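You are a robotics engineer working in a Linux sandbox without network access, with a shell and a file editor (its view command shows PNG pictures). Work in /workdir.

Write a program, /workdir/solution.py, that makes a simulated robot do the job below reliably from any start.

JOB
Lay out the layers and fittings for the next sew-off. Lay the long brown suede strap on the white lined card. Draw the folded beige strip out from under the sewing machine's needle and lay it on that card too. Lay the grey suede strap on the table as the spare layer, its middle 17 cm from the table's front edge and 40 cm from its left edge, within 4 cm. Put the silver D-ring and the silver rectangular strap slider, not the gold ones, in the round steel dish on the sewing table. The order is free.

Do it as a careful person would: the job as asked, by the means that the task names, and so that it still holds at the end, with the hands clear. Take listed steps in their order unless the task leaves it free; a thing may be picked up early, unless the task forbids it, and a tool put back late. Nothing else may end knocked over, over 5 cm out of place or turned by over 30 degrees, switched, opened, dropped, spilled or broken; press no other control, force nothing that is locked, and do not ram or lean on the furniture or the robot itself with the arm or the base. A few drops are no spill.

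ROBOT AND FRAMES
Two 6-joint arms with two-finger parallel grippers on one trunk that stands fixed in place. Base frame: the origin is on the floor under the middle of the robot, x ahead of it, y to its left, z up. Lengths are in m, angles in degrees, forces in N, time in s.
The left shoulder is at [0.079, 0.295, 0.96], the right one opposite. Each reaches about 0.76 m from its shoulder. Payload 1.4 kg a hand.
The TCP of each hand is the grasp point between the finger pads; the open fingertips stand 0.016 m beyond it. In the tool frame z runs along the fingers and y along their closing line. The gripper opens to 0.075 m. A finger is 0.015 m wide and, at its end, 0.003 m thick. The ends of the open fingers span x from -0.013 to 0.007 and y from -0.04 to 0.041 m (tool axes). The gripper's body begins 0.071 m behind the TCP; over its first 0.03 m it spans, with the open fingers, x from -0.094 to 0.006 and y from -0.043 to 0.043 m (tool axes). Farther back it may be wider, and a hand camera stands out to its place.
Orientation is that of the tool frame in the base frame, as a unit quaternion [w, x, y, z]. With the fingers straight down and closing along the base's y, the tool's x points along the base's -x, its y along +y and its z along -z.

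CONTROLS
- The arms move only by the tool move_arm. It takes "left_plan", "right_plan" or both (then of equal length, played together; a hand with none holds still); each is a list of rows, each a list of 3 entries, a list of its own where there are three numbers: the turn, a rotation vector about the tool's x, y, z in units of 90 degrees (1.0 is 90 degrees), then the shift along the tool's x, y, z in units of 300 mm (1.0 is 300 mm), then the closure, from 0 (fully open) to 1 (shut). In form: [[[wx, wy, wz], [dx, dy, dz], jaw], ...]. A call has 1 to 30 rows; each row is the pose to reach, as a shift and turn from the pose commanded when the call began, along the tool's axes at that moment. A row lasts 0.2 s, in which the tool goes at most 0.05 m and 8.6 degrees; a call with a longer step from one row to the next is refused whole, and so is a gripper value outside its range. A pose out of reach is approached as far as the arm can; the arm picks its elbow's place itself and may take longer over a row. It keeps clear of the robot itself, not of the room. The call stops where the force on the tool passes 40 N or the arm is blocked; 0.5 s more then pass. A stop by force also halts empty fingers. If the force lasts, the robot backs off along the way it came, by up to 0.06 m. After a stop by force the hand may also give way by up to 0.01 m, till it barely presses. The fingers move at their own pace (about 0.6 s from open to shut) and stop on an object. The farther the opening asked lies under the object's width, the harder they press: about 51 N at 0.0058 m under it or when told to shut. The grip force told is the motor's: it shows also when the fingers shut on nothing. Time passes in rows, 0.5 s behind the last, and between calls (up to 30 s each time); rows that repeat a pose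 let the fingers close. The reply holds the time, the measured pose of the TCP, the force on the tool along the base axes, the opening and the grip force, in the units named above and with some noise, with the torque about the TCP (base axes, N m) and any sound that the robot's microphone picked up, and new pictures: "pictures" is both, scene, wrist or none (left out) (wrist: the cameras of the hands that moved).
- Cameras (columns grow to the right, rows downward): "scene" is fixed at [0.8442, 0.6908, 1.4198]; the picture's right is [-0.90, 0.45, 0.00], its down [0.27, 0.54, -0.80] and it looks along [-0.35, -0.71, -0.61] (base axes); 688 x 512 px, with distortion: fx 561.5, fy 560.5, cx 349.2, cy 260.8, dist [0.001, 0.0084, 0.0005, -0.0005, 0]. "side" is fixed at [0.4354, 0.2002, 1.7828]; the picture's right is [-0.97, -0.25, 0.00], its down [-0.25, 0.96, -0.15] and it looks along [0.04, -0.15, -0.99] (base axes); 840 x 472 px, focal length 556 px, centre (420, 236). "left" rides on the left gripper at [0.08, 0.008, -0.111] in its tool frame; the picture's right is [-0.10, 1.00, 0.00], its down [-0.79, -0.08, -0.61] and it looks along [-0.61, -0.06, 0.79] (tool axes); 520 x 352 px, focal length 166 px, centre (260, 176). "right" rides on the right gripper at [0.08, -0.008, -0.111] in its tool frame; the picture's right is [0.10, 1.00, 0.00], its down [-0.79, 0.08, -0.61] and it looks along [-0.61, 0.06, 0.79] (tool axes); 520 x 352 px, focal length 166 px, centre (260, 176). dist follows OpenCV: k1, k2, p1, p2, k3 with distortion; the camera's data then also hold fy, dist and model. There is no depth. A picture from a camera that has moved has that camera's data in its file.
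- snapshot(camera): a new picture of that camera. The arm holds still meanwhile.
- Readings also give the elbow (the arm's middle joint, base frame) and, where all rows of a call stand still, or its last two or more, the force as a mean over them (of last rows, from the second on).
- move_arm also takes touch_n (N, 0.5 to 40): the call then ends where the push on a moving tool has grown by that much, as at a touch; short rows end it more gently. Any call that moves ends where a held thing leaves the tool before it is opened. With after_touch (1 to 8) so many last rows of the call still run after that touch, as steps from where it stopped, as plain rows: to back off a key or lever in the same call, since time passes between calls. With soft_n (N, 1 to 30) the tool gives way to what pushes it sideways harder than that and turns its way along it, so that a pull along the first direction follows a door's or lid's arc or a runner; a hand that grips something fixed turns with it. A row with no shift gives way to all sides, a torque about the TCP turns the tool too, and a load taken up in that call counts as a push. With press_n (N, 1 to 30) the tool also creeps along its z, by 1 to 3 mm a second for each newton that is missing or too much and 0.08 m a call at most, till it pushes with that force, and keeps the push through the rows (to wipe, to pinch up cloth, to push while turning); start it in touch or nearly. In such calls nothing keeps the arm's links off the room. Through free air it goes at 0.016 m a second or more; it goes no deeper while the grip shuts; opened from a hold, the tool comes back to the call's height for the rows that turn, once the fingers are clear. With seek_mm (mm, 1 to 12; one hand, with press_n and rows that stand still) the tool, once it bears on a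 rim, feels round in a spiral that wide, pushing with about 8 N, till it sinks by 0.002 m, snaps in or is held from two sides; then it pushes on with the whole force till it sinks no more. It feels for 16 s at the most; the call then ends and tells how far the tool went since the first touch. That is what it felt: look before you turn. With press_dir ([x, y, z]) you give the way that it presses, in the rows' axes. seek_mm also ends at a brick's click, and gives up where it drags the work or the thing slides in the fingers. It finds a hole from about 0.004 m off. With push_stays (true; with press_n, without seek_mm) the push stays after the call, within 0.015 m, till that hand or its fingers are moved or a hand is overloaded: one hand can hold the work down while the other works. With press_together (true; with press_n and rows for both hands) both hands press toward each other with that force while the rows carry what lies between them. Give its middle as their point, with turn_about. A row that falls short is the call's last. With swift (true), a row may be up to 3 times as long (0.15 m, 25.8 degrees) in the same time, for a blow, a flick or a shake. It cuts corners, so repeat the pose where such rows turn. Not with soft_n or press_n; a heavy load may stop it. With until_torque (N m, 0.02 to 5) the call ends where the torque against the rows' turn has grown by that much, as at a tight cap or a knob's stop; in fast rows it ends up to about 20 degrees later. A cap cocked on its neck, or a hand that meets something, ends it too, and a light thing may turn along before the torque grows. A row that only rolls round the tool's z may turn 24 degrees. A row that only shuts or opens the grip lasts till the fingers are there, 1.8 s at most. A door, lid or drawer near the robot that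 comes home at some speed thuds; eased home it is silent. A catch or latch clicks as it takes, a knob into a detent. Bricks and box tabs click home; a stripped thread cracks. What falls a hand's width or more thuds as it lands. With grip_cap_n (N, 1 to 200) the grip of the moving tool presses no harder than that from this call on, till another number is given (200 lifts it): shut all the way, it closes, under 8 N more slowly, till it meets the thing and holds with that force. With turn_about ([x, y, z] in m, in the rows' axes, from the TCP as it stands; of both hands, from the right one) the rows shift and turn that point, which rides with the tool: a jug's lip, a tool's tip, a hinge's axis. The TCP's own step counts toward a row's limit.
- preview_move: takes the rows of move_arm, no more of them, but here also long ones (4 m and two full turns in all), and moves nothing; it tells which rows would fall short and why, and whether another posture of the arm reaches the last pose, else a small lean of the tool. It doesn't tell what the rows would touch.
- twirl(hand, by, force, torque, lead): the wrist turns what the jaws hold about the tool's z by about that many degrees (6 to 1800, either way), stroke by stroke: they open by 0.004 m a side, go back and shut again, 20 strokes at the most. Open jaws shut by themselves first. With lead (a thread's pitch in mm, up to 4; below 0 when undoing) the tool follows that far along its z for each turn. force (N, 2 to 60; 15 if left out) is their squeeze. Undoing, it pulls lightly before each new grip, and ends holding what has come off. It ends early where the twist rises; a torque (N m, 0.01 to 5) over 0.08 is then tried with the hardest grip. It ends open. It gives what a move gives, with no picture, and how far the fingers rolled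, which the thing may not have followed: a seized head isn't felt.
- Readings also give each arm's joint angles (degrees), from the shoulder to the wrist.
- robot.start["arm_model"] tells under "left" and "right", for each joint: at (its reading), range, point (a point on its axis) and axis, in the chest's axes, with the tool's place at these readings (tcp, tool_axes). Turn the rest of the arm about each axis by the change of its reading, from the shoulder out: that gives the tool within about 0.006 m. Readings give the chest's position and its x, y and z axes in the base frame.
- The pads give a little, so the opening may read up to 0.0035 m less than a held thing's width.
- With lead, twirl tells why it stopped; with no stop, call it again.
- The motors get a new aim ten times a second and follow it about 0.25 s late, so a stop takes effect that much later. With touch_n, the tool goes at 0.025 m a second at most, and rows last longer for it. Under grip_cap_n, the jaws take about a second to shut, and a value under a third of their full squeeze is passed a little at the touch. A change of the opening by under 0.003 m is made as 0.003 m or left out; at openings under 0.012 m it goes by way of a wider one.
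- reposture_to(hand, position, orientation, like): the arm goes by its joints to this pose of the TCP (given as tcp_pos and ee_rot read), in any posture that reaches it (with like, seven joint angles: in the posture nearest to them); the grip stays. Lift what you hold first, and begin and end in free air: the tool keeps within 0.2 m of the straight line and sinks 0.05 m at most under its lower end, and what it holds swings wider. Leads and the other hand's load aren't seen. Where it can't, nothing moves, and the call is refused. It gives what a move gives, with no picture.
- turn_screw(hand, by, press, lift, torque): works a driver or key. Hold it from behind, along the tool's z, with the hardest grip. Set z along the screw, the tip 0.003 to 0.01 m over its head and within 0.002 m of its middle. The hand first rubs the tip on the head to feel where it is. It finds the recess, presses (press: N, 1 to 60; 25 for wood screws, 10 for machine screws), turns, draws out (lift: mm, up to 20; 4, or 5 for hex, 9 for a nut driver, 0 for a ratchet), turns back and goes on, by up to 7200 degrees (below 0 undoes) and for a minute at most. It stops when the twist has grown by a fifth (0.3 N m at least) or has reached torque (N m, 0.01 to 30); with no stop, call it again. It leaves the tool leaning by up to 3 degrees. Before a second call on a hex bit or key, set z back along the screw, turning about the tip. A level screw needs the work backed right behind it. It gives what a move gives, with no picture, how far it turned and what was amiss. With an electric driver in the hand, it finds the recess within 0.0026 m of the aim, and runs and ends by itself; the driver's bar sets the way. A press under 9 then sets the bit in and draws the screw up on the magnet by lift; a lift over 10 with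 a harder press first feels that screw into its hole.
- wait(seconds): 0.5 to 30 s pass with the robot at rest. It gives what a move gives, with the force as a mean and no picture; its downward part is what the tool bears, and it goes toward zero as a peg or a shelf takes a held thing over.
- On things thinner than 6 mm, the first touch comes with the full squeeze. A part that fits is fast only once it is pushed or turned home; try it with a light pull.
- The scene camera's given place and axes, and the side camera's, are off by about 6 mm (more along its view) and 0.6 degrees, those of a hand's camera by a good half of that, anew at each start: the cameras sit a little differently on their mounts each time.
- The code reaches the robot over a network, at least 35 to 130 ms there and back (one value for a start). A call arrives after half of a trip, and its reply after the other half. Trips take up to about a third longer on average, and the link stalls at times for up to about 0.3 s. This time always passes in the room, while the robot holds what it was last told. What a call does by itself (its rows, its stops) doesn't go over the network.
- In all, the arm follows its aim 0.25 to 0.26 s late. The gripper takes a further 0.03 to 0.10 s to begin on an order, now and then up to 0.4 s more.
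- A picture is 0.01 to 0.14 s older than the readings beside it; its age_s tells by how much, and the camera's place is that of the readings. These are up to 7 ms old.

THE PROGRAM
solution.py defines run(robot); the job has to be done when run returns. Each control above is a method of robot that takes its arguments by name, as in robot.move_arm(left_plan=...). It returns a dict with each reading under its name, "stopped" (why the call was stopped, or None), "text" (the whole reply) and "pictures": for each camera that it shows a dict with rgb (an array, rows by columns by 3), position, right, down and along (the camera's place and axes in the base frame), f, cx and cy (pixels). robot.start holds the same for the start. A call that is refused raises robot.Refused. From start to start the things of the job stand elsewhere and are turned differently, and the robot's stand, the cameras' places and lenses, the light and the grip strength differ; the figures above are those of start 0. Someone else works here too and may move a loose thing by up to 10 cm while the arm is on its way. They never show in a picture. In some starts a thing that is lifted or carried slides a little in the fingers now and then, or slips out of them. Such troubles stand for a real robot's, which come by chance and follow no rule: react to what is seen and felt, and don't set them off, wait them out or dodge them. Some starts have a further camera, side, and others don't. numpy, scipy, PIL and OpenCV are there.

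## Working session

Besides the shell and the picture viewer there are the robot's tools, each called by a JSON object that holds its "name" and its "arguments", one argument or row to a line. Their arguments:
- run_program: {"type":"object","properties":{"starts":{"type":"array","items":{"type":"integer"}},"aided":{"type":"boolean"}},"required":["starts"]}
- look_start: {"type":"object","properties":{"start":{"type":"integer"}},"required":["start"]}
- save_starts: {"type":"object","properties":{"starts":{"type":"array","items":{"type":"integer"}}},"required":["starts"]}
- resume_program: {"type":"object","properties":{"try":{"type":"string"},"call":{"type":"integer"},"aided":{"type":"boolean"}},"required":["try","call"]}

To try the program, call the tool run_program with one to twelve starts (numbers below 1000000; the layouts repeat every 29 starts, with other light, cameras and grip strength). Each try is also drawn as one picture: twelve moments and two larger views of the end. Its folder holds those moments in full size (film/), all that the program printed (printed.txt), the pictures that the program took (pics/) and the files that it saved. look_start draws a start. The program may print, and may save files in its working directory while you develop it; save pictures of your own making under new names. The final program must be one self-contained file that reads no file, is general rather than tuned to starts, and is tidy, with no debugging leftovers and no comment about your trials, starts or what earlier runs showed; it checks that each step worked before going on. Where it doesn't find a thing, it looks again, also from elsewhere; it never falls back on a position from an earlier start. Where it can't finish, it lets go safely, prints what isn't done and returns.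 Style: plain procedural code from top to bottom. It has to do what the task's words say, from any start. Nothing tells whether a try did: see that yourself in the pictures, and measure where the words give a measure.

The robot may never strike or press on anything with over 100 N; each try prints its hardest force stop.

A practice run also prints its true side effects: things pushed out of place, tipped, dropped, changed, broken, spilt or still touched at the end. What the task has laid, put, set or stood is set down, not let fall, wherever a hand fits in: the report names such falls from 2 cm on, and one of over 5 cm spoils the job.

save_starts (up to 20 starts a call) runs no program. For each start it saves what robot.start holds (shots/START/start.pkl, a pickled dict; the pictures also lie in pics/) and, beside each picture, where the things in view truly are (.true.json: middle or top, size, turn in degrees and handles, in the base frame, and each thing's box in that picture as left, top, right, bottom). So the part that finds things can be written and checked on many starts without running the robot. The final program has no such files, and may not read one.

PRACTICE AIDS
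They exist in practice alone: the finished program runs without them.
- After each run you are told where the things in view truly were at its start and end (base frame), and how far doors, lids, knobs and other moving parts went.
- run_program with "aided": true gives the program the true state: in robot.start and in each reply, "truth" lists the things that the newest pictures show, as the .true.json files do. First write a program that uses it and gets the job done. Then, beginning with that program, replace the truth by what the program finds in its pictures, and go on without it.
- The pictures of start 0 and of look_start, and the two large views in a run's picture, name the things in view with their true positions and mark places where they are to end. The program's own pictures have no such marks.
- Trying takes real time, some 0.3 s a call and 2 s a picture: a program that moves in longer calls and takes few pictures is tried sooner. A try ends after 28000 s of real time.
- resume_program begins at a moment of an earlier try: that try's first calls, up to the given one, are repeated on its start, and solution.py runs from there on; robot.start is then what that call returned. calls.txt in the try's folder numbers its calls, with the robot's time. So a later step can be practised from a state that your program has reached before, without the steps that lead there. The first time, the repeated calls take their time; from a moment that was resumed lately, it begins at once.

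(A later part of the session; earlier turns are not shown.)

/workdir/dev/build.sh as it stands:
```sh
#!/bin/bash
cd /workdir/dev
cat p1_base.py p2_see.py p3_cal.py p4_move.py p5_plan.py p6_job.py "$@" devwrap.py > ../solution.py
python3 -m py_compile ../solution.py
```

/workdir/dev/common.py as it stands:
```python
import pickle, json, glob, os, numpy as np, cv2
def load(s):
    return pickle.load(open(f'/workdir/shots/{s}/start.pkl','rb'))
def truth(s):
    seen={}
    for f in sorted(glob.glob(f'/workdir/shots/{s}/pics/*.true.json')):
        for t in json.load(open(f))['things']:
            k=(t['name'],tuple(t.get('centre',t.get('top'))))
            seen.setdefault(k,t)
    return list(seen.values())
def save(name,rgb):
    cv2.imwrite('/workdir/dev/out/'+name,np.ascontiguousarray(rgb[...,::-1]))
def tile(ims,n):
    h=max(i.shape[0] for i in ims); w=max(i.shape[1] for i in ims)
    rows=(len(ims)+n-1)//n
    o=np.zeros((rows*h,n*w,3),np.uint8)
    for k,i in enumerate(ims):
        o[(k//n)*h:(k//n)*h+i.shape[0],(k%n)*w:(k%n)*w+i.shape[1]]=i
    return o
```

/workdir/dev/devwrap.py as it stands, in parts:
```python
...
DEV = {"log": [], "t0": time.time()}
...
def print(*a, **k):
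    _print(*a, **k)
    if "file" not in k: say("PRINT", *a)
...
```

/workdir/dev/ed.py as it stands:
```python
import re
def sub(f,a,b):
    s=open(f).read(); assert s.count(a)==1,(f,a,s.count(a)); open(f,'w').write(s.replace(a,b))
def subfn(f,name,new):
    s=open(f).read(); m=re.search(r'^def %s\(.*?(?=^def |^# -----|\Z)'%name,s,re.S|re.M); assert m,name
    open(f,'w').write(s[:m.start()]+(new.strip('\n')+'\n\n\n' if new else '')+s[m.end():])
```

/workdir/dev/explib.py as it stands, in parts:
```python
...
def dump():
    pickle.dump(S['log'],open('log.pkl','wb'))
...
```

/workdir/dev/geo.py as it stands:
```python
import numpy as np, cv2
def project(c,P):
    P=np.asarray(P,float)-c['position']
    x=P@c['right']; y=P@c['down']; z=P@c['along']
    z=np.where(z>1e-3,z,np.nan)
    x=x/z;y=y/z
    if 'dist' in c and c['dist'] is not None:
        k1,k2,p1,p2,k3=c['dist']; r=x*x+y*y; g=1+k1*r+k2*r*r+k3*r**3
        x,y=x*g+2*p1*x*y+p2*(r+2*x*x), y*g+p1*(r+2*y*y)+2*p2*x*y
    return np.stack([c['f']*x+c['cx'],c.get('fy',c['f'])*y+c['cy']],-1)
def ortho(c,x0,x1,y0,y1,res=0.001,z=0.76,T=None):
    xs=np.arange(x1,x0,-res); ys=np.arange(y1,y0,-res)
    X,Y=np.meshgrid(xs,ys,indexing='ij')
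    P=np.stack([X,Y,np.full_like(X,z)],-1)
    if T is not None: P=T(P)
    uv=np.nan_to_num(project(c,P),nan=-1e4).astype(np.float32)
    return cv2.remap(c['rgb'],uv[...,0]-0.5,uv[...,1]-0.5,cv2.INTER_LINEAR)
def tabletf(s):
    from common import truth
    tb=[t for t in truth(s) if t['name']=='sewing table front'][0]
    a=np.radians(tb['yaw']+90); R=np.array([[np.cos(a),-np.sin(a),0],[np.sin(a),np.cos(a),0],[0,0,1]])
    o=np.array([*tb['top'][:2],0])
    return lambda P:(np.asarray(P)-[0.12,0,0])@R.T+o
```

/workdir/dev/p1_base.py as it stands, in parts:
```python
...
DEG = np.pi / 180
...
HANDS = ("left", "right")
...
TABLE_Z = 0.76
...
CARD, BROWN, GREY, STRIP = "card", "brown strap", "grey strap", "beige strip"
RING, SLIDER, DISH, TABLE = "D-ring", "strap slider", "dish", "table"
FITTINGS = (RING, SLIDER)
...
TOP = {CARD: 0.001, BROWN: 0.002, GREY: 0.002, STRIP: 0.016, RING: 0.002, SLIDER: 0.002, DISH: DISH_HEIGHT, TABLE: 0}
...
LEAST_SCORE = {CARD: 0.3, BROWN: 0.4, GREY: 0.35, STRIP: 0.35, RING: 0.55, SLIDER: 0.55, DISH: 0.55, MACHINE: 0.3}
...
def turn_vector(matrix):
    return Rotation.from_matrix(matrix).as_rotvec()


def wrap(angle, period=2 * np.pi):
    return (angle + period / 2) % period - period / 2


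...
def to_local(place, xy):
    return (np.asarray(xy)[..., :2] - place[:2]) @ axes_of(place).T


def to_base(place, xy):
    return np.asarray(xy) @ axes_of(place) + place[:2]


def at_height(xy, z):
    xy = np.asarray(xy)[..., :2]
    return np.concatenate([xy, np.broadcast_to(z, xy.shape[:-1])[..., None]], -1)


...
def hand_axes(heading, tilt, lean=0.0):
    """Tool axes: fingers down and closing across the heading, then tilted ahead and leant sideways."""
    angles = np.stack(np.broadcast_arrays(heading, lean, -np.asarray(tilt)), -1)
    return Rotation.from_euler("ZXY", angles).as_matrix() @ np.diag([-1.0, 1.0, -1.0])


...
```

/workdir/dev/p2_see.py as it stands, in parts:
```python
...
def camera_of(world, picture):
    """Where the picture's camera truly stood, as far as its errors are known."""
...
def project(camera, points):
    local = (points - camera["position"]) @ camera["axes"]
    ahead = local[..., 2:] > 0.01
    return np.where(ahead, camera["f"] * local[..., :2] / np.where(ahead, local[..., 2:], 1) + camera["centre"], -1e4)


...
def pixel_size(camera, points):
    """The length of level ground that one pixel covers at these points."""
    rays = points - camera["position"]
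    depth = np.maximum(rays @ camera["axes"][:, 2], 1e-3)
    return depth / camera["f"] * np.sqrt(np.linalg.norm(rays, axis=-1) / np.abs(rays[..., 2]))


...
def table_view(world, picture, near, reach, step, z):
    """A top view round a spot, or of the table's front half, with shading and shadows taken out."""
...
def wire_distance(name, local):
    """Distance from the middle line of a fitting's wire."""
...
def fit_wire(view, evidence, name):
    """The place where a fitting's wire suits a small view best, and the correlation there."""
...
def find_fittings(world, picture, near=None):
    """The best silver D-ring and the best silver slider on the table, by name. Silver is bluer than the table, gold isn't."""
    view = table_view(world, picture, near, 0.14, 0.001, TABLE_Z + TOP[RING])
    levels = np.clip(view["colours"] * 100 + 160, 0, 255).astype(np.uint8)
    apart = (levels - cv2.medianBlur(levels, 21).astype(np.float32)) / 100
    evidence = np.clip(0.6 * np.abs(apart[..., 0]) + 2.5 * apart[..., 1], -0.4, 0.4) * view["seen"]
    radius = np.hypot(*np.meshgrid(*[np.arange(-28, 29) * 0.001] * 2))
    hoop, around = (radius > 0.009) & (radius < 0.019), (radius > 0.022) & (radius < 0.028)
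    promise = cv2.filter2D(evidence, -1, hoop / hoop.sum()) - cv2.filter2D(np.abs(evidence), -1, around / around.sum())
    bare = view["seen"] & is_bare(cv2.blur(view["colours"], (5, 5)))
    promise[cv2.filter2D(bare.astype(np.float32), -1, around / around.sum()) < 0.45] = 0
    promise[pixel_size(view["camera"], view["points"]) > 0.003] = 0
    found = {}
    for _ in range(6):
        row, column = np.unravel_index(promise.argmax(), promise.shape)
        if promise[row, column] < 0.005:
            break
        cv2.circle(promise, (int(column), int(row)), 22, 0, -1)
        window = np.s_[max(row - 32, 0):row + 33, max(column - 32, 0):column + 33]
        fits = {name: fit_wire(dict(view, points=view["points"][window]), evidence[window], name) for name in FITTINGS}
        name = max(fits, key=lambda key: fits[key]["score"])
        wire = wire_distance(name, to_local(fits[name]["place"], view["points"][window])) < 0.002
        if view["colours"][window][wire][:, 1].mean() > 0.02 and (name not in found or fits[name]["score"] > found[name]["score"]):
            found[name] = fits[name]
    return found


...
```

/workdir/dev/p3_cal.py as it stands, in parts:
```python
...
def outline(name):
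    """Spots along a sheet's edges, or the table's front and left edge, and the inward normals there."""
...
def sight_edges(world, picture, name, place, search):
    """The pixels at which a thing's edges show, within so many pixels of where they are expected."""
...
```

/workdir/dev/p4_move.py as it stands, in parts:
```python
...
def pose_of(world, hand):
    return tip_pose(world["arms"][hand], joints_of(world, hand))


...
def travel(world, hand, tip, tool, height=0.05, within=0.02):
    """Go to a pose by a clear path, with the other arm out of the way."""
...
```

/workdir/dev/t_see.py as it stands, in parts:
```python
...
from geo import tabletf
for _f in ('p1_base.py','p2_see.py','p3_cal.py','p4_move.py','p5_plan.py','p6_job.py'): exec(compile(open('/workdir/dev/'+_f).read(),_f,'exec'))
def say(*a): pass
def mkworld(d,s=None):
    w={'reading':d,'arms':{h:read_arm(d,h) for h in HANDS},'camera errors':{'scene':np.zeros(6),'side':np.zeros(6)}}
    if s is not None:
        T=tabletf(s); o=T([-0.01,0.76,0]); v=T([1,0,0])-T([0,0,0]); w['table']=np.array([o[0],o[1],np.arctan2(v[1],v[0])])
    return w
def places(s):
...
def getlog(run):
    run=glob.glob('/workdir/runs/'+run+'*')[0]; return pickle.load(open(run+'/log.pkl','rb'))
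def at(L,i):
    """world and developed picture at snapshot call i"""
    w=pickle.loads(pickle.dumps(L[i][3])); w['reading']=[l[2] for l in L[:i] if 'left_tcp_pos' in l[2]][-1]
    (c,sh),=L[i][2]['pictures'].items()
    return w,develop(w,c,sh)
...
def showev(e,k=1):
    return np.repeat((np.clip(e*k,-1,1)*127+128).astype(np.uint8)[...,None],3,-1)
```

View /workdir/dev/out/a.png

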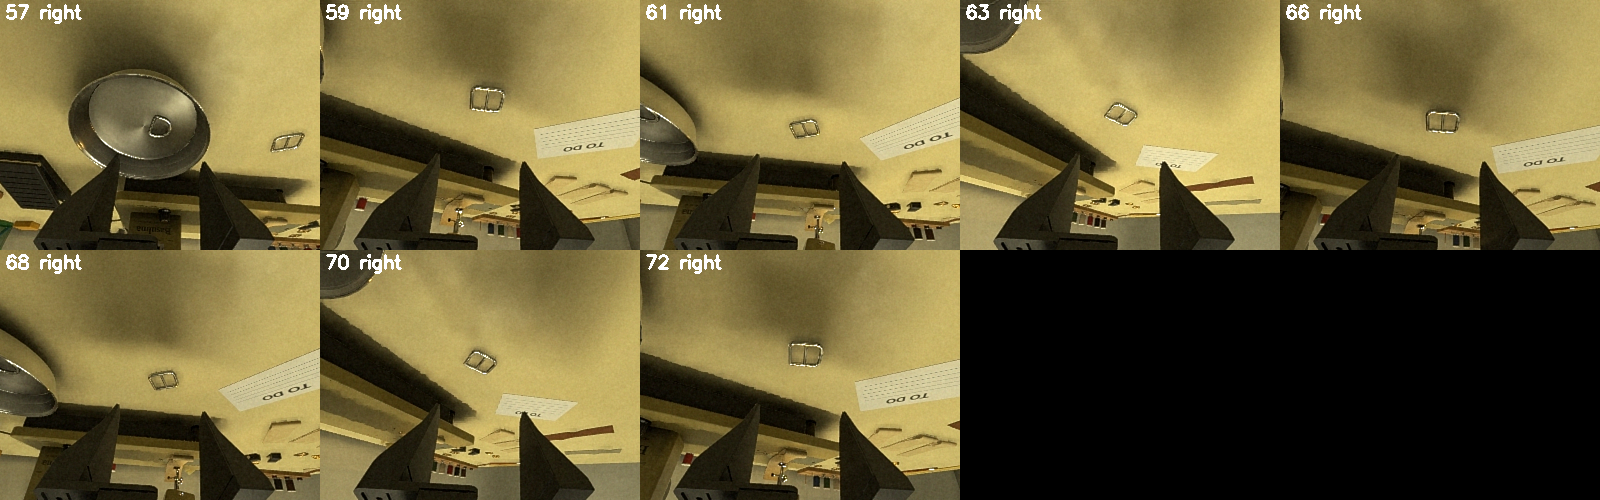

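```bash
cd /workdir/dev && cat > mkfit.py <<'E'
# dataset of rectified windows round fittings (still at their start) from all logged runs
from t_see import *
D=pickle.load(open('out/fit.pkl','rb')) if os.path.exists('out/fit.pkl') else {}
for run in sorted(glob.glob('/workdir/runs/*')):
    nm=os.path.basename(run)
    if nm<'008' or nm in D or not os.path.exists(run+'/log.pkl'): continue
    s=int(nm.split('start')[1].split('_')[0]); tr=places(s%29); L=pickle.load(open(run+'/log.pkl','rb')); D[nm]=[]
    snaps=[i for i,l in enumerate(L) if l[0]=='snapshot']; cal=[i for i in snaps if 'offcuts' in L[i][3]][0]; done=set()
    for i,l in enumerate(L):
        if l[0]=='move_arm' and any(r[2]==1 for k,v in l[1].items() if 'plan' in k for r in v):
            h='left' if 'left_plan' in l[1] else 'right'
            done|={n for n in FITTINGS if np.linalg.norm(np.array(l[2][h+'_tcp_pos'][:2])-tr[n][:2])<0.05}
        if i not in snaps or l[1]['camera'] not in HANDS or len(done)==2: continue
        if i<cal: L[i]=(*l[:3],L[cal][3])
        w,p=at(L,i); cam=camera_of(w,p)
        for n in set(FITTINGS)-done:
            pt=at_height(tr[n],0.762); px=project(cam,pt)
            if pixel_size(cam,pt)<0.003 and 25<px[0]<495 and 15<px[1]<330 and p['free'][int(px[1]),int(px[0])]:
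                D[nm].append((i,n,tr[n],{k:w[k] for k in (TABLE,'arms','camera errors')},{**p,'colours':p['colours'].astype(np.float16)},float(pixel_size(cam,pt))))
    print(nm,len(D[nm]))
pickle.dump(D,open('out/fit.pkl','wb'))
E
sed -i '1a import os' mkfit.py; python3 mkfit.py; cat > t_fit.py <<'E'
from t_see import *
from multiprocessing import Pool
D=pickle.load(open('out/fit.pkl','rb')); items=[(nm,*x) for nm in D for x in D[nm]]
def one(it):
    nm,i,n,tr,w,p,ps=it; p=dict(p,colours=p['colours'].astype(np.float32)); f=find_fittings(w,p,tr[:2]); o=FITTINGS[n==RING]
    a=f.get(n); d=np.linalg.norm(a['place'][:2]-tr[:2]) if a else 1
    conf=o in f and np.linalg.norm(f[o]['place'][:2]-tr[:2])<0.02
    return a['score'] if a else 0,d,abs(wrap(a['place'][2]-tr[2],np.pi))/DEG if a else 0,f[o]['score'] if conf else 0
if __name__=='__main__':
    cv2.setNumThreads(1)
    R=np.array(Pool(os.cpu_count()).map(one,items)); ps=np.array([it[-1] for it in items])
    for lo,hi in ((0,.0013),(.0013,.002),(.002,.003)):
        m=(ps>lo)&(ps<=hi); r=R[m]; ok=r[:,0]>LEAST_SCORE[RING]
        print('px',lo,hi,'n',m.sum(),'found',ok.sum(),'wrong place',(ok&(r[:,1]>0.011)).sum(),'wrong yaw',(ok&(r[:,2]>15)).sum(),'confused',(r[:,3]>LEAST_SCORE[RING]).sum(),'score q10,50',np.percentile(r[:,0],[10,50]).round(2))
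    bad=[k for k in range(len(items)) if ps[k]<0.002 and (R[k,0]<LEAST_SCORE[RING]+0.07 or R[k,1]>0.011 or R[k,2]>15)]
    print([(items[k][0][-7:],items[k][1],items[k][2][0],R[k].round(3).tolist()) for k in bad][:16]); pickle.dump(bad,open('out/bad.pkl','wb'))
E
sed -i '1a import os' t_fit.py; nproc; OMP_NUM_THREADS=1 python3 t_fit.py
```

```text
008_start29 37
008_start32 13
009_start33 12
009_start35 14
009_start36 14
009_start39 10
009_start46 20
2
px 0 0.0013 n 41 found 37 wrong place 1 wrong yaw 0 confused 5 score q10,50 [0.58 0.81]
px 0.0013 0.002 n 53 found 46 wrong place 1 wrong yaw 0 confused 8 score q10,50 [0.53 0.76]
px 0.002 0.003 n 26 found 12 wrong place 1 wrong yaw 2 confused 4 score q10,50 [0.   0.54]
[('start29', 130, 's', [0.579, 0.009, 3.322, 0.63]), ('start29', 132, 's', [0.0, 1.0, 0.0, 0.653]), ('start33', 9, 'D', [0.427, 0.001, 85.105, 0.0]), ('start33', 16, 'D', [0.516, 0.009, 1.895, 0.0]), ('start35', 7, 's', [0.485, 0.002, 1.487, 0.487]), ('start35', 11, 's', [0.428, 0.002, 1.487, 0.0]), ('start36', 7, 's', [0.527, 0.005, 5.444, 0.0]), ('start36', 14, 'D', [0.833, 0.012, 0.056, 0.0]), ('start36', 22, 's', [0.579, 0.01, 0.556, 0.608]), ('start46', 18, 's', [0.585, 0.002, 3.77, 0.0]), ('start46', 22, 's', [0.544, 0.004, 2.23, 0.475]), ('start46', 57, 's', [0.552, 0.001, 2.23, 0.0]), ('start46', 59, 's', [0.461, 0.025, 3.73, 0.0]), ('start46', 61, 's', [0.0, 1.0, 0.0, 0.451]), ('start46', 66, 's', [0.478, 0.004, 2.27, 0.0]), ('start46', 68, 's', [0.0, 1.0, 0.0, 0.497])]
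```

```bash
cd /workdir/dev && cat > t_fit2.py <<'E'
from t_fit import *
bad=pickle.load(open('out/bad.pkl','rb')); ims=[]
for k in bad[:16]:
    nm,i,n,tr,w,p,ps=items[k]; p=dict(p,colours=p['colours'].astype(np.float32))
    view=table_view(w,p,tr[:2],0.06,0.001,0.762)
    levels = np.clip(view["colours"] * 100 + 160, 0, 255).astype(np.uint8)
    apart = (levels - cv2.medianBlur(levels, 21).astype(np.float32)) / 100
    ev=np.clip(0.6 * np.abs(apart[..., 0]) + 2.5 * apart[..., 1], -0.4, 0.4)
    ims+=[cv2.resize(x[28:92,28:92],None,fx=2,fy=2) for x in (showev(apart[...,0],1.5),showev(apart[...,1],5),showev(ev,2.5))]
save('a.png',tile(ims,12))
E
python3 t_fit2.py
```

```text
(no output)
```

View /workdir/dev/out/a.png

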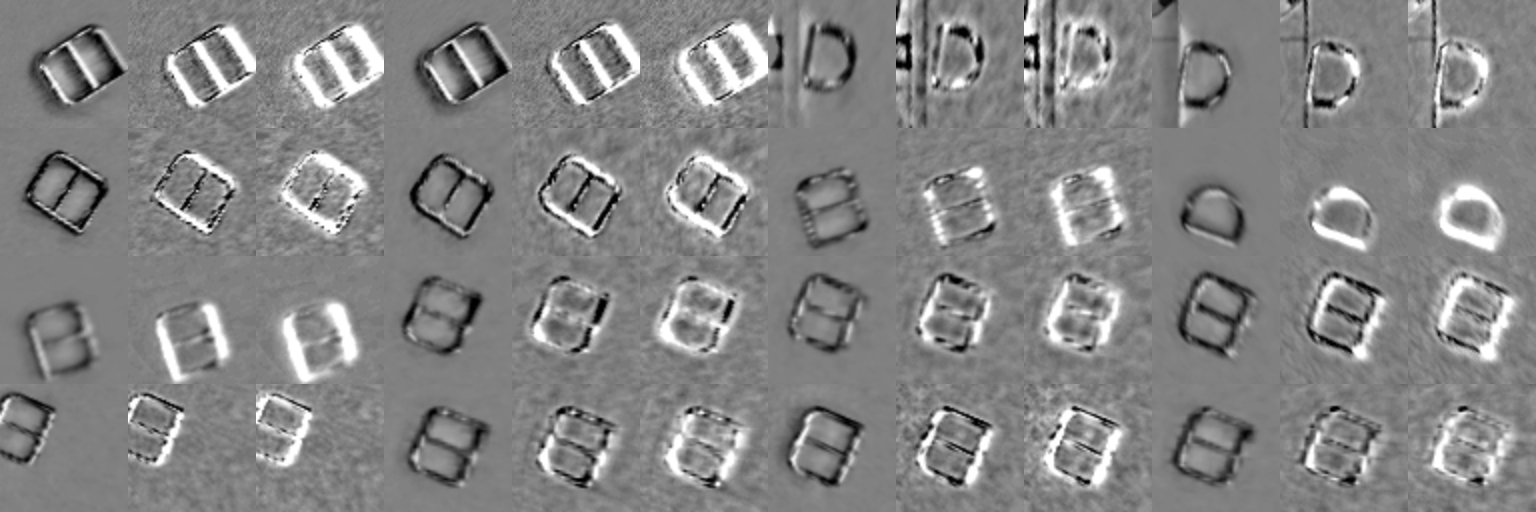

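```bash
cd /workdir/dev && python3 - <<'E'
from t_see import *
L=getlog('009_start46')
print(L[59][2].keys(), {k:v for k,v in L[59][2]['pictures']['right'].items() if k!='rgb'})
for i in (57,59,61,63,66,68,70,72):
    w,p=at(L,i); sh=L[i][2]['pictures']['right']
    print(i,sh.get('age_s'),p['position'].round(4),np.degrees(turn_vector(p['axes']@at(L,57)[1]['axes'].T)).round(2),w['reading']['right_joint angles'],w['reading']['right_force'],w['reading']['right_moment'])
print(np.degrees(w['arms']['right']['joint error']).round(1),w['arms']['right']['shift'])
E
```

```text
dict_keys(['stopped', 'text', 'taken', 'pictures']) {'position': array([ 0.5042, -0.168 ,  0.9004]), 'right': array([-0.5184,  0.8537, -0.0481]), 'down': array([0.3749, 0.2774, 0.8846]), 'along': array([ 0.7686,  0.4406, -0.4638]), 'f': 166.5, 'cx': 260.0, 'cy': 176.0, 'age_s': 0.025}
57 0.034 [ 0.0806 -0.008  -0.1106] [ 0. -0.  0.] [2.3, 53.1, 0.0, 56.6, 51.4, 90.2, -0.5] [6.2, 0.0, -0.6] [-0.03, 0.03, 0.0]
59 0.025 [ 0.0792 -0.0075 -0.1115] [ 0.05 -0.4   0.04] [19.0, 71.0, 0.0, 27.7, 57.2, 87.5, -6.7] [-9.2, -3.4, 0.2] [-0.01, -0.01, 0.0]
61 0.025 [ 0.0805 -0.0075 -0.1109] [ 0.09 -0.08  0.13] [22.1, 53.2, 0.0, 60.6, 40.3, 99.8, 16.3] [0.7, 0.2, -1.7] [0.0, 0.02, 0.05]
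63 0.016 [ 0.081  -0.0076 -0.1107] [ 0.14 -0.08  0.03] [15.1, 55.0, 0.0, 54.4, 45.6, 73.0, -33.7] [-9.8, -1.6, -1.1] [0.01, -0.05, -0.08]
66 0.03 [ 0.0817 -0.008  -0.1102] [-0.01  0.08  0.04] [19.4, 71.4, 0.0, 27.9, 56.5, 88.5, -4.2] [5.8, 1.3, 0.1] [-0.02, 0.07, 0.01]
68 0.033 [ 0.0814 -0.0078 -0.1103] [0.11 0.12 0.1 ] [22.4, 53.2, 0.0, 60.6, 40.5, 100.1, 16.8] [6.6, 1.9, -1.8] [-0.03, 0.06, 0.09]
70 0.017 [ 0.081  -0.0079 -0.1111] [0.12 0.03 0.11] [15.4, 54.7, 0.0, 54.5, 45.4, 73.2, -33.5] [4.2, 1.7, 0.3] [-0.04, 0.11, -0.05]
72 0.031 [ 0.0797 -0.0079 -0.1114] [ 0.08 -0.58  0.18] [19.3, 72.1, 0.0, 26.0, 57.6, 88.4, -4.4] [-2.3, -2.1, 0.1] [-0.01, 0.06, 0.12]
[ 0.3  0.8 -1.1 -0.2  0.9  3.2] [-0.00752336 -0.00387994  0.00388633]
```

```bash
cd /workdir/dev && cat > ov.py <<'E'
from t_see import *
def overlay(run,idx,k=1.5):
    L=getlog(run); s=int(run.split('start')[1]); tr=places(s%29); tw=mkworld(load(s%29),s%29); ims=[]
    for i in idx:
        w,p=at(L,i); cam=camera_of(w,p); im=cv2.resize(np.clip(L[i][2]['pictures'][p['name']]['rgb']*1.3,0,255).astype(np.uint8),None,fx=k,fy=k,interpolation=cv2.INTER_CUBIC)
        for n in (CARD,BROWN,GREY,RING,SLIDER,TABLE):
            pl=tw[TABLE] if n==TABLE else tr[n]; sp=outline(n)[0]
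            for x,y in project(cam,at_height(to_base(pl,sp),0.761)):
                if x>-100: cv2.circle(im,(int((x+.5)*k),int((y+.5)*k)),1,(255,0,255),-1)
        cv2.putText(im,str(i),(5,18),0,0.6,(255,255,255),2); ims.append(im[:400])
    return ims
if __name__=='__main__': save('a.png',tile(overlay(sys.argv[1],[int(x) for x in sys.argv[2:]]),2))
E
python3 ov.py 009_start46 59 66 72 63
```

```text
(no output)
```

View /workdir/dev/out/a.png

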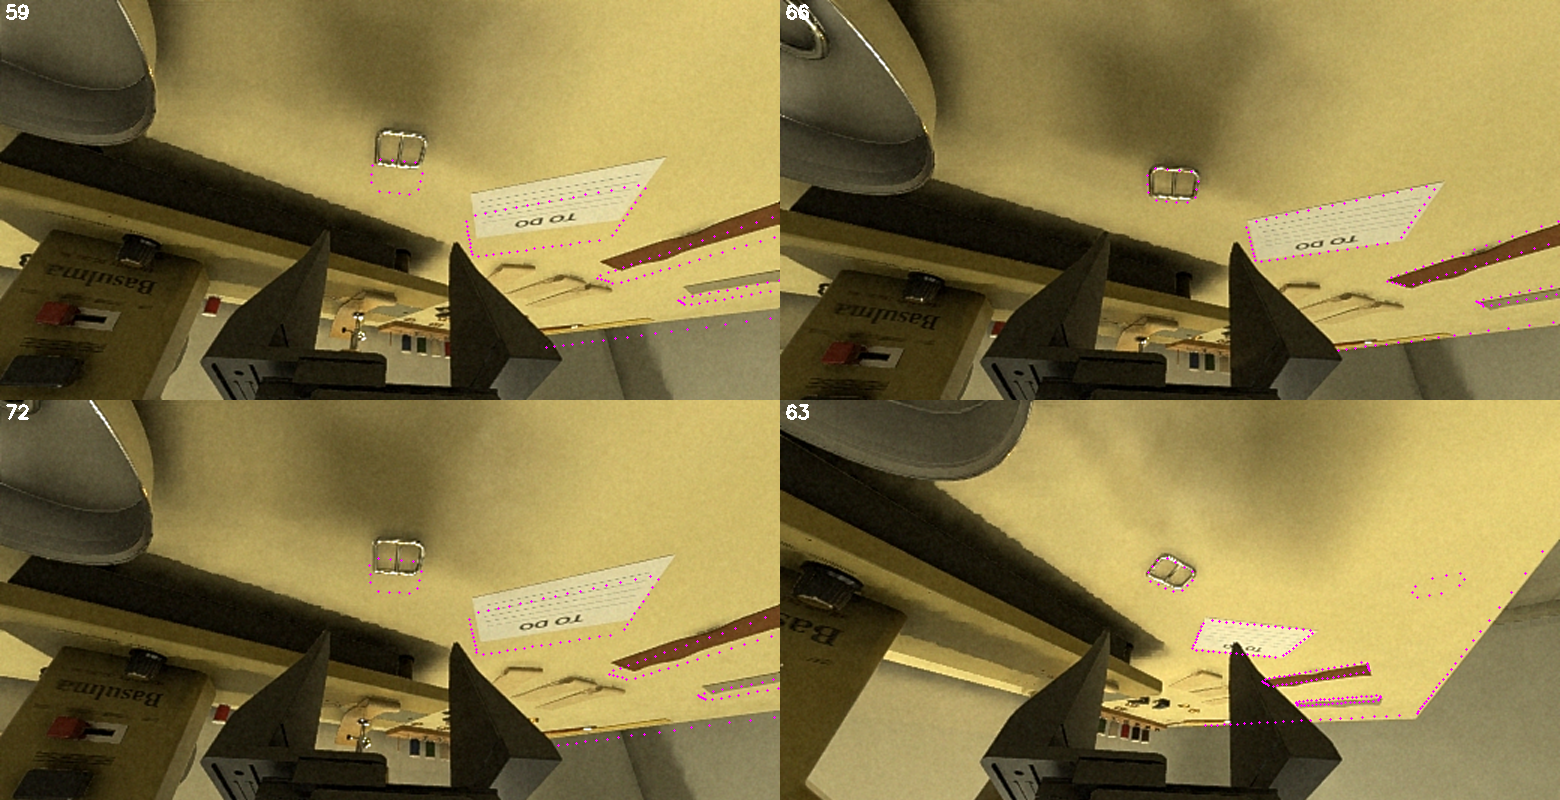

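```bash
cd /workdir/dev && cat > x2.py <<'E'

def run(robot):
    import pickle
    L = pickle.load(open("/workdir/runs/009_start46/log.pkl", "rb"))
    world = L[59][3]; world["robot"] = robot; world["reading"] = robot.start; DEV["world"] = world
    for k in range(4):
        robot.snapshot(camera="right")
        world["reading"] = robot.wait(seconds=0.5)
    spot = np.array([0.52, -0.02, 0.85])
    for t in list(range(-10, 61, 10)) + list(range(50, -11, -10)):
        travel(world, "right", spot, hand_axes(0.5, t * DEG))
        robot.snapshot(camera="right")
        world["reading"] = robot.wait(seconds=1.5)
        robot.snapshot(camera="right")
E
./build.sh x2.py
```

```text
(no output)
```

{"name": "resume_program", "arguments": {
  "try": "009_start46",
  "call": 58
}}

```text
start 46: the program ran to its end; ended at 162 s after 68 calls; force stops 0; side effects: none; picture: runs/010_start46/film.png
truly, at the start (base frame, m): suede strap middle [0.55, 0.21, 0.761], its own corners [[0.474, 0.227, 0.763], [0.477, 0.182, 0.761], [0.626, 0.193, 0.761], [0.623, 0.238, 0.763]], 100% lying open; job card middle [0.596, 0.042, 0.76], turned -41.0 degrees; folded suede strip middle [0.802, -0.05, 0.83], its own corners [[0.857, -0.031, 0.859], [0.857, -0.069, 0.859], [0.855, -0.069, 0.861], [0.855, -0.032, 0.861]], 45% lying open; suede strap middle [0.531, 0.399, 0.761], its own corners [[0.458, 0.427, 0.763], [0.454, 0.382, 0.761], [0.603, 0.37, 0.761], [0.607, 0.415, 0.763]], 100% lying open; sewing table front top [0.51, -0.15, 0.76], turned -90.0 degrees; D-ring middle [0.43, 0.025, 0.762], turned -10.0 degrees; fittings dish middle [0.599, -0.299, 0.781], turned -163.0 degrees; strap slider middle [0.611, -0.103, 0.762], turned 113.0 degrees
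truly, at the end (base frame, m): suede strap middle [0.55, 0.21, 0.761], its own corners [[0.474, 0.227, 0.763], [0.477, 0.182, 0.761], [0.626, 0.193, 0.761], [0.623, 0.238, 0.763]], 100% lying open; job card middle [0.596, 0.042, 0.76], turned -41.0 degrees; folded suede strip middle [0.802, -0.05, 0.83], its own corners [[0.857, -0.031, 0.859], [0.857, -0.069, 0.859], [0.855, -0.069, 0.861], [0.855, -0.032, 0.861]], 45% lying open; suede strap middle [0.531, 0.399, 0.761], its own corners [[0.458, 0.427, 0.763], [0.454, 0.382, 0.761], [0.603, 0.37, 0.761], [0.607, 0.415, 0.763]], 100% lying open; sewing table front top [0.51, -0.15, 0.76], turned -90.0 degrees; D-ring middle [0.595, -0.278, 0.776], turned -14.0 degrees; fittings dish middle [0.599, -0.299, 0.781], turned -163.0 degrees; strap slider middle [0.611, -0.103, 0.762], turned 113.0 degrees; thread tension dial middle [0.76, -0.088, 0.926], turned to -0.0 degrees (shut 0.0, open 240.0); slide plate middle [0.799, -0.006, 0.821], slid to 0.0 (shut 0.0, open 0.05); presser foot middle [0.809, -0.048, 0.863], slid to 0.0114 (shut 0.0, open 0.012); doubled suede offcut middle [0.739, 0.149, 0.762], its own corners [[0.785, 0.198, 0.761], [0.804, 0.161, 0.761], [0.799, 0.155, 0.762], [0.78, 0.192, 0.762]], 55% lying open; thread take-up lever middle [0.783, -0.057, 0.997], turned to 0.0 degrees (shut -25.0, open 60.0); zigzag slider middle [0.751, -0.15, 1.001], slid to 0.0 (shut 0.0, open 0.036); drop feed knob middle [0.743, -0.255, 0.832], turned to 0.0 degrees (shut 0.0, open 90.0); doubled suede offcut middle [0.723, 0.225, 0.762], its own corners [[0.779, 0.252, 0.761], [0.783, 0.208, 0.761], [0.774, 0.209, 0.762], [0.769, 0.253, 0.762]], 55% lying open
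truly, parts that move: leather clip jaw turns from 0 (shut) to 28 (open) degrees: -0 at the start, -0 to -0 on the way, -0 at the end; slide plate slides from 0 (shut) to 50 (open) mm: 0 at the start, 0 to 0 on the way, 0 at the end; thread tension dial turns from 0 (shut) to 240 (open) degrees: -0 at the start, -0 to -0 on the way, -0 at the end; presser foot slides from 0 (shut) to 12 (open) mm: 11.4 at the start, 11.4 to 11.4 on the way, 11.4 at the end; zigzag slider slides from 0 (shut) to 36 (open) mm: 0 at the start, 0 to 0 on the way, 0 at the end; foot pressure knob turns from 0 (shut) to 180 (open) degrees: 90 at the start, 90 to 90 on the way, 90 at the end; stitch length dial turns from 0 (shut) to 250 (open) degrees: 200 at the start, 200 to 200 on the way, 200 at the end; reverse button slides from 0 (shut) to 7 (open) mm: -0 at the start, -0 to -0 on the way, -0 at the end
```

```bash
cd /workdir/dev && cat > perr.py <<'E'
# per-picture pitch error about the wrist axis, from sighted edges of card/straps/table
from t_see import *
def pitch_error(w,p,names=(TABLE,CARD,BROWN,GREY)):
    j0=p['joints'].copy(); d=0
    for search in (16,6,3):
        edges=[sight_edges(w,p,n,w[n],search) for n in names if n in w]
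        def miss(x):
            cam=camera_of(w,dict(p,joints=j0+[0,0,0,x,0,0]))
            return np.concatenate([((project(cam,at_height(to_base(w[e['name']],e['spots']),TABLE_Z+TOP[e['name']]))-e['pixels'])*e['across']).sum(1) for e in edges])
        xs=np.arange(-6,6,0.1)*DEG; c=[np.log1p(miss(x)**2).sum() for x in xs]; d=xs[np.argmin(c)]; p['joints']=j0+[0,0,0,d,0,0]
    m=miss(d); p['joints']=j0
    return d/DEG,len(m),np.median(np.abs(m)) if len(m) else 0
if __name__=='__main__':
  L=getlog(sys.argv[1])
  for i,l in enumerate(L):
    if l[0]=='snapshot' and l[1]['camera'] in HANDS:
        w,p=at(L,i); tool=pose_of(w,p['name'])[1]
        print(i,'tilt %.0f'%(np.degrees(np.arccos(-tool[2,2]))),'q',np.degrees(p['joints'][1:4]).round(1),'err %.1f n %d miss %.2f'%pitch_error(w,p),'My',w['reading'][p['name']+'_moment'])
E
python3 perr.py 010_start46
```

```text
1 tilt 25 q [71.  27.7 57.2] err -3.0 n 85 miss 0.67 My [-0.01, -0.04, -0.03]
3 tilt 25 q [70.5 29.3 55.8] err 0.5 n 84 miss 0.88 My [0.03, 0.02, -0.05]
5 tilt 25 q [70.5 29.3 55.8] err 0.5 n 91 miss 0.89 My [-0.02, 0.03, -0.03]
7 tilt 25 q [70.5 29.3 55.8] err 0.5 n 86 miss 0.78 My [-0.03, 0.02, -0.06]
10 tilt 16 q [71.8 17.1 75.3] err -1.4 n 109 miss 0.51 My [0.05, -0.01, 0.07]
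12 tilt 17 q [71.7 16.9 75.3] err -0.1 n 119 miss 0.87 My [0.0, 0.03, 0.01]
14 tilt 16 q [71.6 17.9 75. ] err -0.2 n 121 miss 0.78 My [0.04, -0.04, 0.04]
16 tilt 16 q [71.5 17.9 74.9] err -0.2 n 111 miss 1.05 My [0.04, -0.02, 0.02]
18 tilt 18 q [71.3 16.8 74.6] err 1.8 n 75 miss 1.88 My [0.1, -0.07, 0.04]
20 tilt 17 q [71.4 16.5 75.2] err -0.7 n 122 miss 0.98 My [0.1, -0.04, 0.0]
22 tilt 20 q [59.5 42.7 58.1] err 2.1 n 96 miss 1.51 My [-0.05, 0.02, -0.06]
24 tilt 20 q [59.5 43.1 58.1] err 0.3 n 114 miss 0.77 My [0.07, -0.07, -0.03]
26 tilt 30 q [46.3 70.1 34.5] err 0.3 n 108 miss 0.69 My [0.01, 0.09, 0.01]
28 tilt 30 q [46.3 70.1 34.5] err 0.3 n 109 miss 0.76 My [0.0, 0.03, -0.01]
30 tilt 39 q [38.4 88.4 14.3] err 0.2 n 100 miss 0.63 My [-0.02, 0.1, 0.03]
32 tilt 39 q [38.4 88.5 14.3] err 0.2 n 102 miss 0.71 My [-0.03, 0.04, 0.05]
34 tilt 49 q [ 33.8 102.8  -5.3] err 0.3 n 97 miss 0.75 My [-0.04, 0.09, -0.04]
36 tilt 49 q [ 33.7 103.1  -5.4] err 0.2 n 99 miss 0.62 My [0.01, 0.06, -0.08]
38 tilt 59 q [ 32.4 114.5 -25.6] err 0.1 n 92 miss 0.62 My [-0.01, 0.16, 0.01]
40 tilt 59 q [ 32.4 114.5 -25.6] err 0.1 n 96 miss 0.66 My [0.0, 0.05, 0.02]
42 tilt 50 q [ 32.6 104.2  -6.6] err -0.0 n 94 miss 0.51 My [0.1, -0.07, 0.0]
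44 tilt 50 q [ 32.6 104.1  -6.5] err 0.1 n 100 miss 0.49 My [0.06, -0.1, -0.05]
46 tilt 40 q [37.1 89.1 14.1] err -0.0 n 108 miss 0.44 My [0.08, -0.06, 0.01]
48 tilt 40 q [37.  89.1 14. ] err 0.3 n 104 miss 0.60 My [0.05, -0.04, 0.02]
50 tilt 30 q [44.8 70.9 34.4] err 0.2 n 122 miss 0.81 My [0.04, -0.08, -0.02]
52 tilt 30 q [44.8 70.9 34.3] err 0.3 n 129 miss 0.71 My [-0.03, -0.04, 0.0]
54 tilt 21 q [59.1 41.3 59.4] err 0.4 n 130 miss 1.23 My [-0.07, -0.03, 0.02]
56 tilt 21 q [59.1 41.5 59.3] err 0.5 n 127 miss 1.06 My [-0.07, -0.01, 0.0]
58 tilt 15 q [71.5 19.9 74.4] err -6.0 n 93 miss 0.98 My [-0.01, 0.01, -0.05]
60 tilt 16 q [71.5 19.  74.3] err 0.5 n 114 miss 0.80 My [-0.08, 0.04, -0.01]
62 tilt 16 q [70.9 19.5 74.2] err 0.5 n 120 miss 1.07 My [-0.03, -0.06, 0.0]
64 tilt 16 q [70.8 19.4 74.2] err 0.6 n 116 miss 1.01 My [0.02, -0.05, -0.02]
66 tilt 15 q [70.7 20.2 74.2] err 0.4 n 116 miss 1.07 My [-0.03, -0.1, 0.05]
68 tilt 16 q [70.4 20.9 73.6] err 0.5 n 112 miss 0.88 My [0.0, 0.05, -0.01]
```

```bash
cd /workdir/dev
cat > t_fit3.py <<'E'
from t_fit import *
import t_see
V={'old':lambda b,u:np.clip(0.6*np.abs(b)+2.5*u,-.4,.4),
   'hyp':lambda b,u:np.minimum(np.hypot(0.8*b,2*u),.4),
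   'hyp1':lambda b,u:np.minimum(np.hypot(b,1.2*u),.4),
   'dark+':lambda b,u:np.minimum(np.abs(b)+1.5*np.maximum(u,0),.5),
   'dark+.3':lambda b,u:np.minimum(np.abs(b)+1.0*np.maximum(u,0),.3),
   'darks':lambda b,u:np.clip(np.maximum(-b,0.5*b)+1.0*np.maximum(u,0),0,.6),
   'sqrt':lambda b,u:np.sqrt(np.hypot(b,1.5*u)+0.02)*0.5}
def two(it):
    nm,i,n,tr,w,p,ps=it; p=dict(p,colours=p['colours'].astype(np.float32)); view=table_view(w,p,tr[:2],0.1,0.001,0.762)
    levels = np.clip(view["colours"] * 100 + 160, 0, 255).astype(np.uint8)
    apart = (levels - cv2.medianBlur(levels, 21).astype(np.float32)) / 100
    win=np.s_[62:139,62:139]; part=dict(view,points=view['points'][win]); out=[]
    for k,fn in V.items():
        ev=(fn(apart[...,0],apart[...,1])*view['seen'])[win]; a=fit_wire(part,ev,n); b=fit_wire(part,ev,FITTINGS[n==RING])
        wd=wire_distance(n,to_local(a['place'],part['points'])); loc=np.linalg.norm(to_local(a['place'],part['points']),axis=-1)
        out.append([a['score'],b['score'] if np.linalg.norm(b['place'][:2]-a['place'][:2])<0.02 else 0,view['colours'][win][wd<0.003][:,1].mean(),view['colours'][win][wd<0.003][:,2].mean()])
    return out
cv2.setNumThreads(1)
R=np.array(Pool(2).map(two,items)); ps=np.array([it[-1] for it in items])
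for k,nm in enumerate(V):
    for lo,hi in ((0,.0016),(.0016,.003)):
        r=R[(ps>lo)&(ps<=hi),k]; print('%8s'%nm,hi,'score',np.percentile(r[:,0],[0,5,20,50]).round(2),'margin',np.percentile(r[:,0]-r[:,1],[0,5,20,50]).round(2),'blue',np.percentile(r[:,2],[0,5,50]).round(3),'red',np.percentile(r[:,3],[50,100]).round(3))
E
OMP_NUM_THREADS=1 python3 t_fit3.py
```

```text
     old 0.0016 score [0.39 0.5  0.71 0.81] margin [-0.04  0.03  0.16  0.21] blue [0.042 0.066 0.121] red [-0.03  -0.004]
     old 0.003 score [0.29 0.37 0.44 0.59] margin [-0.07 -0.02  0.05  0.12] blue [0.016 0.035 0.099] red [-0.021  0.003]
     hyp 0.0016 score [0.59 0.68 0.77 0.82] margin [-0.01  0.1   0.19  0.25] blue [0.015 0.064 0.117] red [-0.03  0.  ]
     hyp 0.003 score [0.39 0.63 0.71 0.76] margin [-0.12  0.13  0.16  0.2 ] blue [-0.099 -0.04   0.086] red [-0.017  0.017]
    hyp1 0.0016 score [0.56 0.63 0.74 0.8 ] margin [-0.06  0.08  0.19  0.24] blue [0.006 0.058 0.116] red [-0.029  0.003]
    hyp1 0.003 score [0.4  0.61 0.71 0.75] margin [-0.12  0.11  0.15  0.21] blue [-0.097 -0.042  0.087] red [-0.017  0.017]
   dark+ 0.0016 score [0.58 0.68 0.78 0.84] margin [-0.03  0.1   0.19  0.25] blue [0.015 0.064 0.117] red [-0.03  0.  ]
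   dark+ 0.003 score [0.34 0.6  0.73 0.8 ] margin [-0.16  0.11  0.16  0.2 ] blue [-0.097 -0.036  0.087] red [-0.017  0.017]
 dark+.3 0.0016 score [0.56 0.65 0.73 0.79] margin [-0.    0.09  0.17  0.24] blue [0.015 0.058 0.116] red [-0.029  0.   ]
 dark+.3 0.003 score [0.35 0.6  0.71 0.78] margin [-0.17  0.11  0.16  0.2 ] blue [-0.097 -0.038  0.083] red [-0.017  0.017]
   darks 0.0016 score [0.55 0.65 0.76 0.8 ] margin [-0.07  0.09  0.18  0.24] blue [0.007 0.058 0.117] red [-0.029  0.002]
   darks 0.003 score [0.39 0.62 0.73 0.78] margin [-0.11  0.09  0.16  0.21] blue [-0.097 -0.038  0.086] red [-0.017  0.017]
    sqrt 0.0016 score [0.59 0.64 0.7  0.77] margin [-0.08  0.06  0.16  0.23] blue [0.015 0.058 0.117] red [-0.029 -0.   ]
    sqrt 0.003 score [0.35 0.61 0.7  0.73] margin [-0.14  0.1   0.15  0.2 ] blue [-0.097 -0.037  0.087] red [-0.017  0.017]
```

```bash
cd /workdir/dev && python3 - <<'E'
from ed import *
sub('p2_see.py','evidence = np.clip(0.6 * np.abs(apart[..., 0]) + 2.5 * apart[..., 1], -0.4, 0.4) * view["seen"]','evidence = np.minimum(np.abs(apart[..., 0]) + 1.5 * np.maximum(apart[..., 1], 0), 0.5) * view["seen"]')
sub('p2_see.py','cv2.filter2D(np.abs(evidence), -1, around','cv2.filter2D(evidence, -1, around')
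sub('p2_see.py','''        wire = wire_distance(name, to_local(fits[name]["place"], view["points"][window])) < 0.002
''','''        wire = wire_distance(name, to_local(fits[name]["place"], view["points"][window])) < 0.003
        say("CAND", name, fits[name], view["colours"][window][wire].mean(0), pixel_size(view["camera"], view["points"][row, column])) if "cands" in world else 0
''')
E
cat > t_fit4.py <<'E'
from t_see import *
import t_see
from multiprocessing import Pool
def one(run):
    L=getlog(run); s=int(run.split('start')[1]); tr=places(s%29); snaps=[i for i,l in enumerate(L) if l[0]=='snapshot']; cal=[i for i in snaps if 'offcuts' in L[i][3]][0]; out=[]
    for i in snaps:
        if i>cal or L[i][1]['camera'] not in HANDS: continue
        L[i]=(*L[i][:3],L[cal][3]); w,p=at(L,i); w['cands']=1; C=[]
        t_see.say=lambda *a:C.append(a)
        for near in (None,to_base(w[TABLE],(0.55,-0.3))): find_fittings(w,p,near)
        for _,n,f,c,ps in C:
            d=min(np.linalg.norm(f['place'][:2]-tr[m][:2]) for m in FITTINGS)
            if f['score']>0.5: out.append((run[-7:],i,n[0],round(f['score'],2),d<0.03,to_local(w[TABLE],f['place']).round(2).tolist(),c.round(2).tolist(),round(ps*1000,1)))
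    return out
cv2.setNumThreads(1)
R=sum(Pool(2).map(one,sys.argv[1:]),[])
T=np.array([r[6] for r in R if r[4]]); print('true',len(T),np.percentile(T,[0,5,50,95,100],axis=0))
for r in sorted([r for r in R if not r[4]],key=lambda r:-r[3])[:40]: print(r[0],r[1],r[2],r[3],r[5],['%.2f'%x for x in r[6]],r[7])
E
OMP_NUM_THREADS=1 python3 t_fit4.py 008_start29 008_start32 009_start33 009_start35 009_start36 009_start39 009_start46 | tr -d "'"
```

```text
true 114 [[-0.58999997 -0.1        -0.05      ]
 [-0.407       0.0065     -0.04      ]
 [-0.25        0.105      -0.02      ]
 [-0.083       0.19        0.        ]
 [ 0.1         0.23999999  0.02      ]]
start32 5 D 0.8 [0.48, -0.3] [-0.44, -0.42, 0.11] 2.8
start29 5 D 0.78 [0.48, -0.3] [-0.44, -0.39, 0.10] 2.9
start46 5 D 0.77 [0.47, -0.3] [-0.38, -0.39, 0.10] 2.7
start33 5 D 0.76 [0.48, -0.3] [-0.41, -0.43, 0.12] 2.8
start46 5 D 0.74 [0.47, -0.3] [-0.37, -0.40, 0.11] 2.8
start32 5 D 0.73 [0.48, -0.3] [-0.41, -0.36, 0.09] 2.6
start33 5 D 0.7 [0.48, -0.24] [-0.53, -0.45, 0.12] 2.8
start32 5 D 0.69 [0.48, -0.3] [-0.43, -0.41, 0.11] 2.9
start29 5 D 0.68 [0.48, -0.3] [-0.45, -0.38, 0.10] 3.0
start32 5 D 0.67 [0.48, -0.24] [-0.45, -0.38, 0.10] 2.7
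start33 5 D 0.67 [0.48, -0.3] [-0.42, -0.44, 0.12] 2.9
start46 5 D 0.67 [0.47, -0.3] [-0.41, -0.40, 0.11] 2.9
start35 22 D 0.66 [0.34, -1.1] [-1.28, 0.06, 0.01] 2.4
start35 5 D 0.65 [0.48, -0.25] [-0.50, -0.42, 0.12] 3.0
start33 20 D 0.64 [0.35, -1.1] [-1.20, 0.01, 0.02] 3.0
start35 5 D 0.63 [0.49, -0.24] [-0.59, -0.47, 0.14] 3.0
start46 5 D 0.63 [0.47, -0.3] [-0.38, -0.35, 0.09] 2.7
start29 5 D 0.62 [0.48, -0.3] [-0.41, -0.35, 0.09] 2.9
start33 16 D 0.62 [0.46, -1.1] [-1.20, 0.09, -0.01] 2.5
start46 5 D 0.62 [0.47, -0.24] [-0.47, -0.39, 0.11] 2.6
start29 5 D 0.61 [0.48, -0.25] [-0.48, -0.37, 0.09] 2.8
start32 5 D 0.61 [0.48, -0.3] [-0.43, -0.38, 0.09] 2.8
start32 16 D 0.61 [0.46, -1.02] [-0.54, -0.16, -0.01] 2.5
start33 5 D 0.61 [0.48, -0.3] [-0.40, -0.39, 0.11] 2.8
start33 5 D 0.61 [0.48, -0.24] [-0.53, -0.45, 0.12] 2.6
start33 22 D 0.61 [0.34, -1.1] [-1.26, 0.06, 0.01] 2.5
start33 5 D 0.59 [0.48, -0.25] [-0.45, -0.37, 0.11] 2.6
start46 22 D 0.59 [0.34, -1.1] [-1.22, 0.02, 0.01] 2.5
start33 11 D 0.58 [0.21, -0.94] [-0.51, 0.00, 0.05] 2.9
start39 7 D 0.58 [0.31, -0.48] [-0.32, -0.09, 0.03] 2.1
start46 11 D 0.58 [0.32, -0.48] [-0.27, -0.12, 0.04] 2.4
start46 16 D 0.58 [0.47, -1.1] [-1.19, 0.07, -0.03] 2.4
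start29 5 D 0.57 [0.48, -0.24] [-0.51, -0.40, 0.10] 2.6
start29 5 D 0.57 [0.48, -0.25] [-0.48, -0.37, 0.09] 2.6
start46 5 D 0.57 [0.48, -0.24] [-0.49, -0.42, 0.11] 2.5
start29 14 D 0.56 [0.14, -0.82] [-0.78, -0.10, 0.01] 2.0
start32 5 s 0.56 [0.48, -0.24] [-0.55, -0.54, 0.13] 2.5
start35 16 D 0.56 [0.46, -1.05] [-0.38, -0.08, 0.03] 2.3
start36 5 D 0.56 [0.46, -0.61] [-0.91, -0.26, 0.04] 2.4
start32 5 D 0.55 [0.49, -0.24] [-0.50, -0.43, 0.11] 2.6
```

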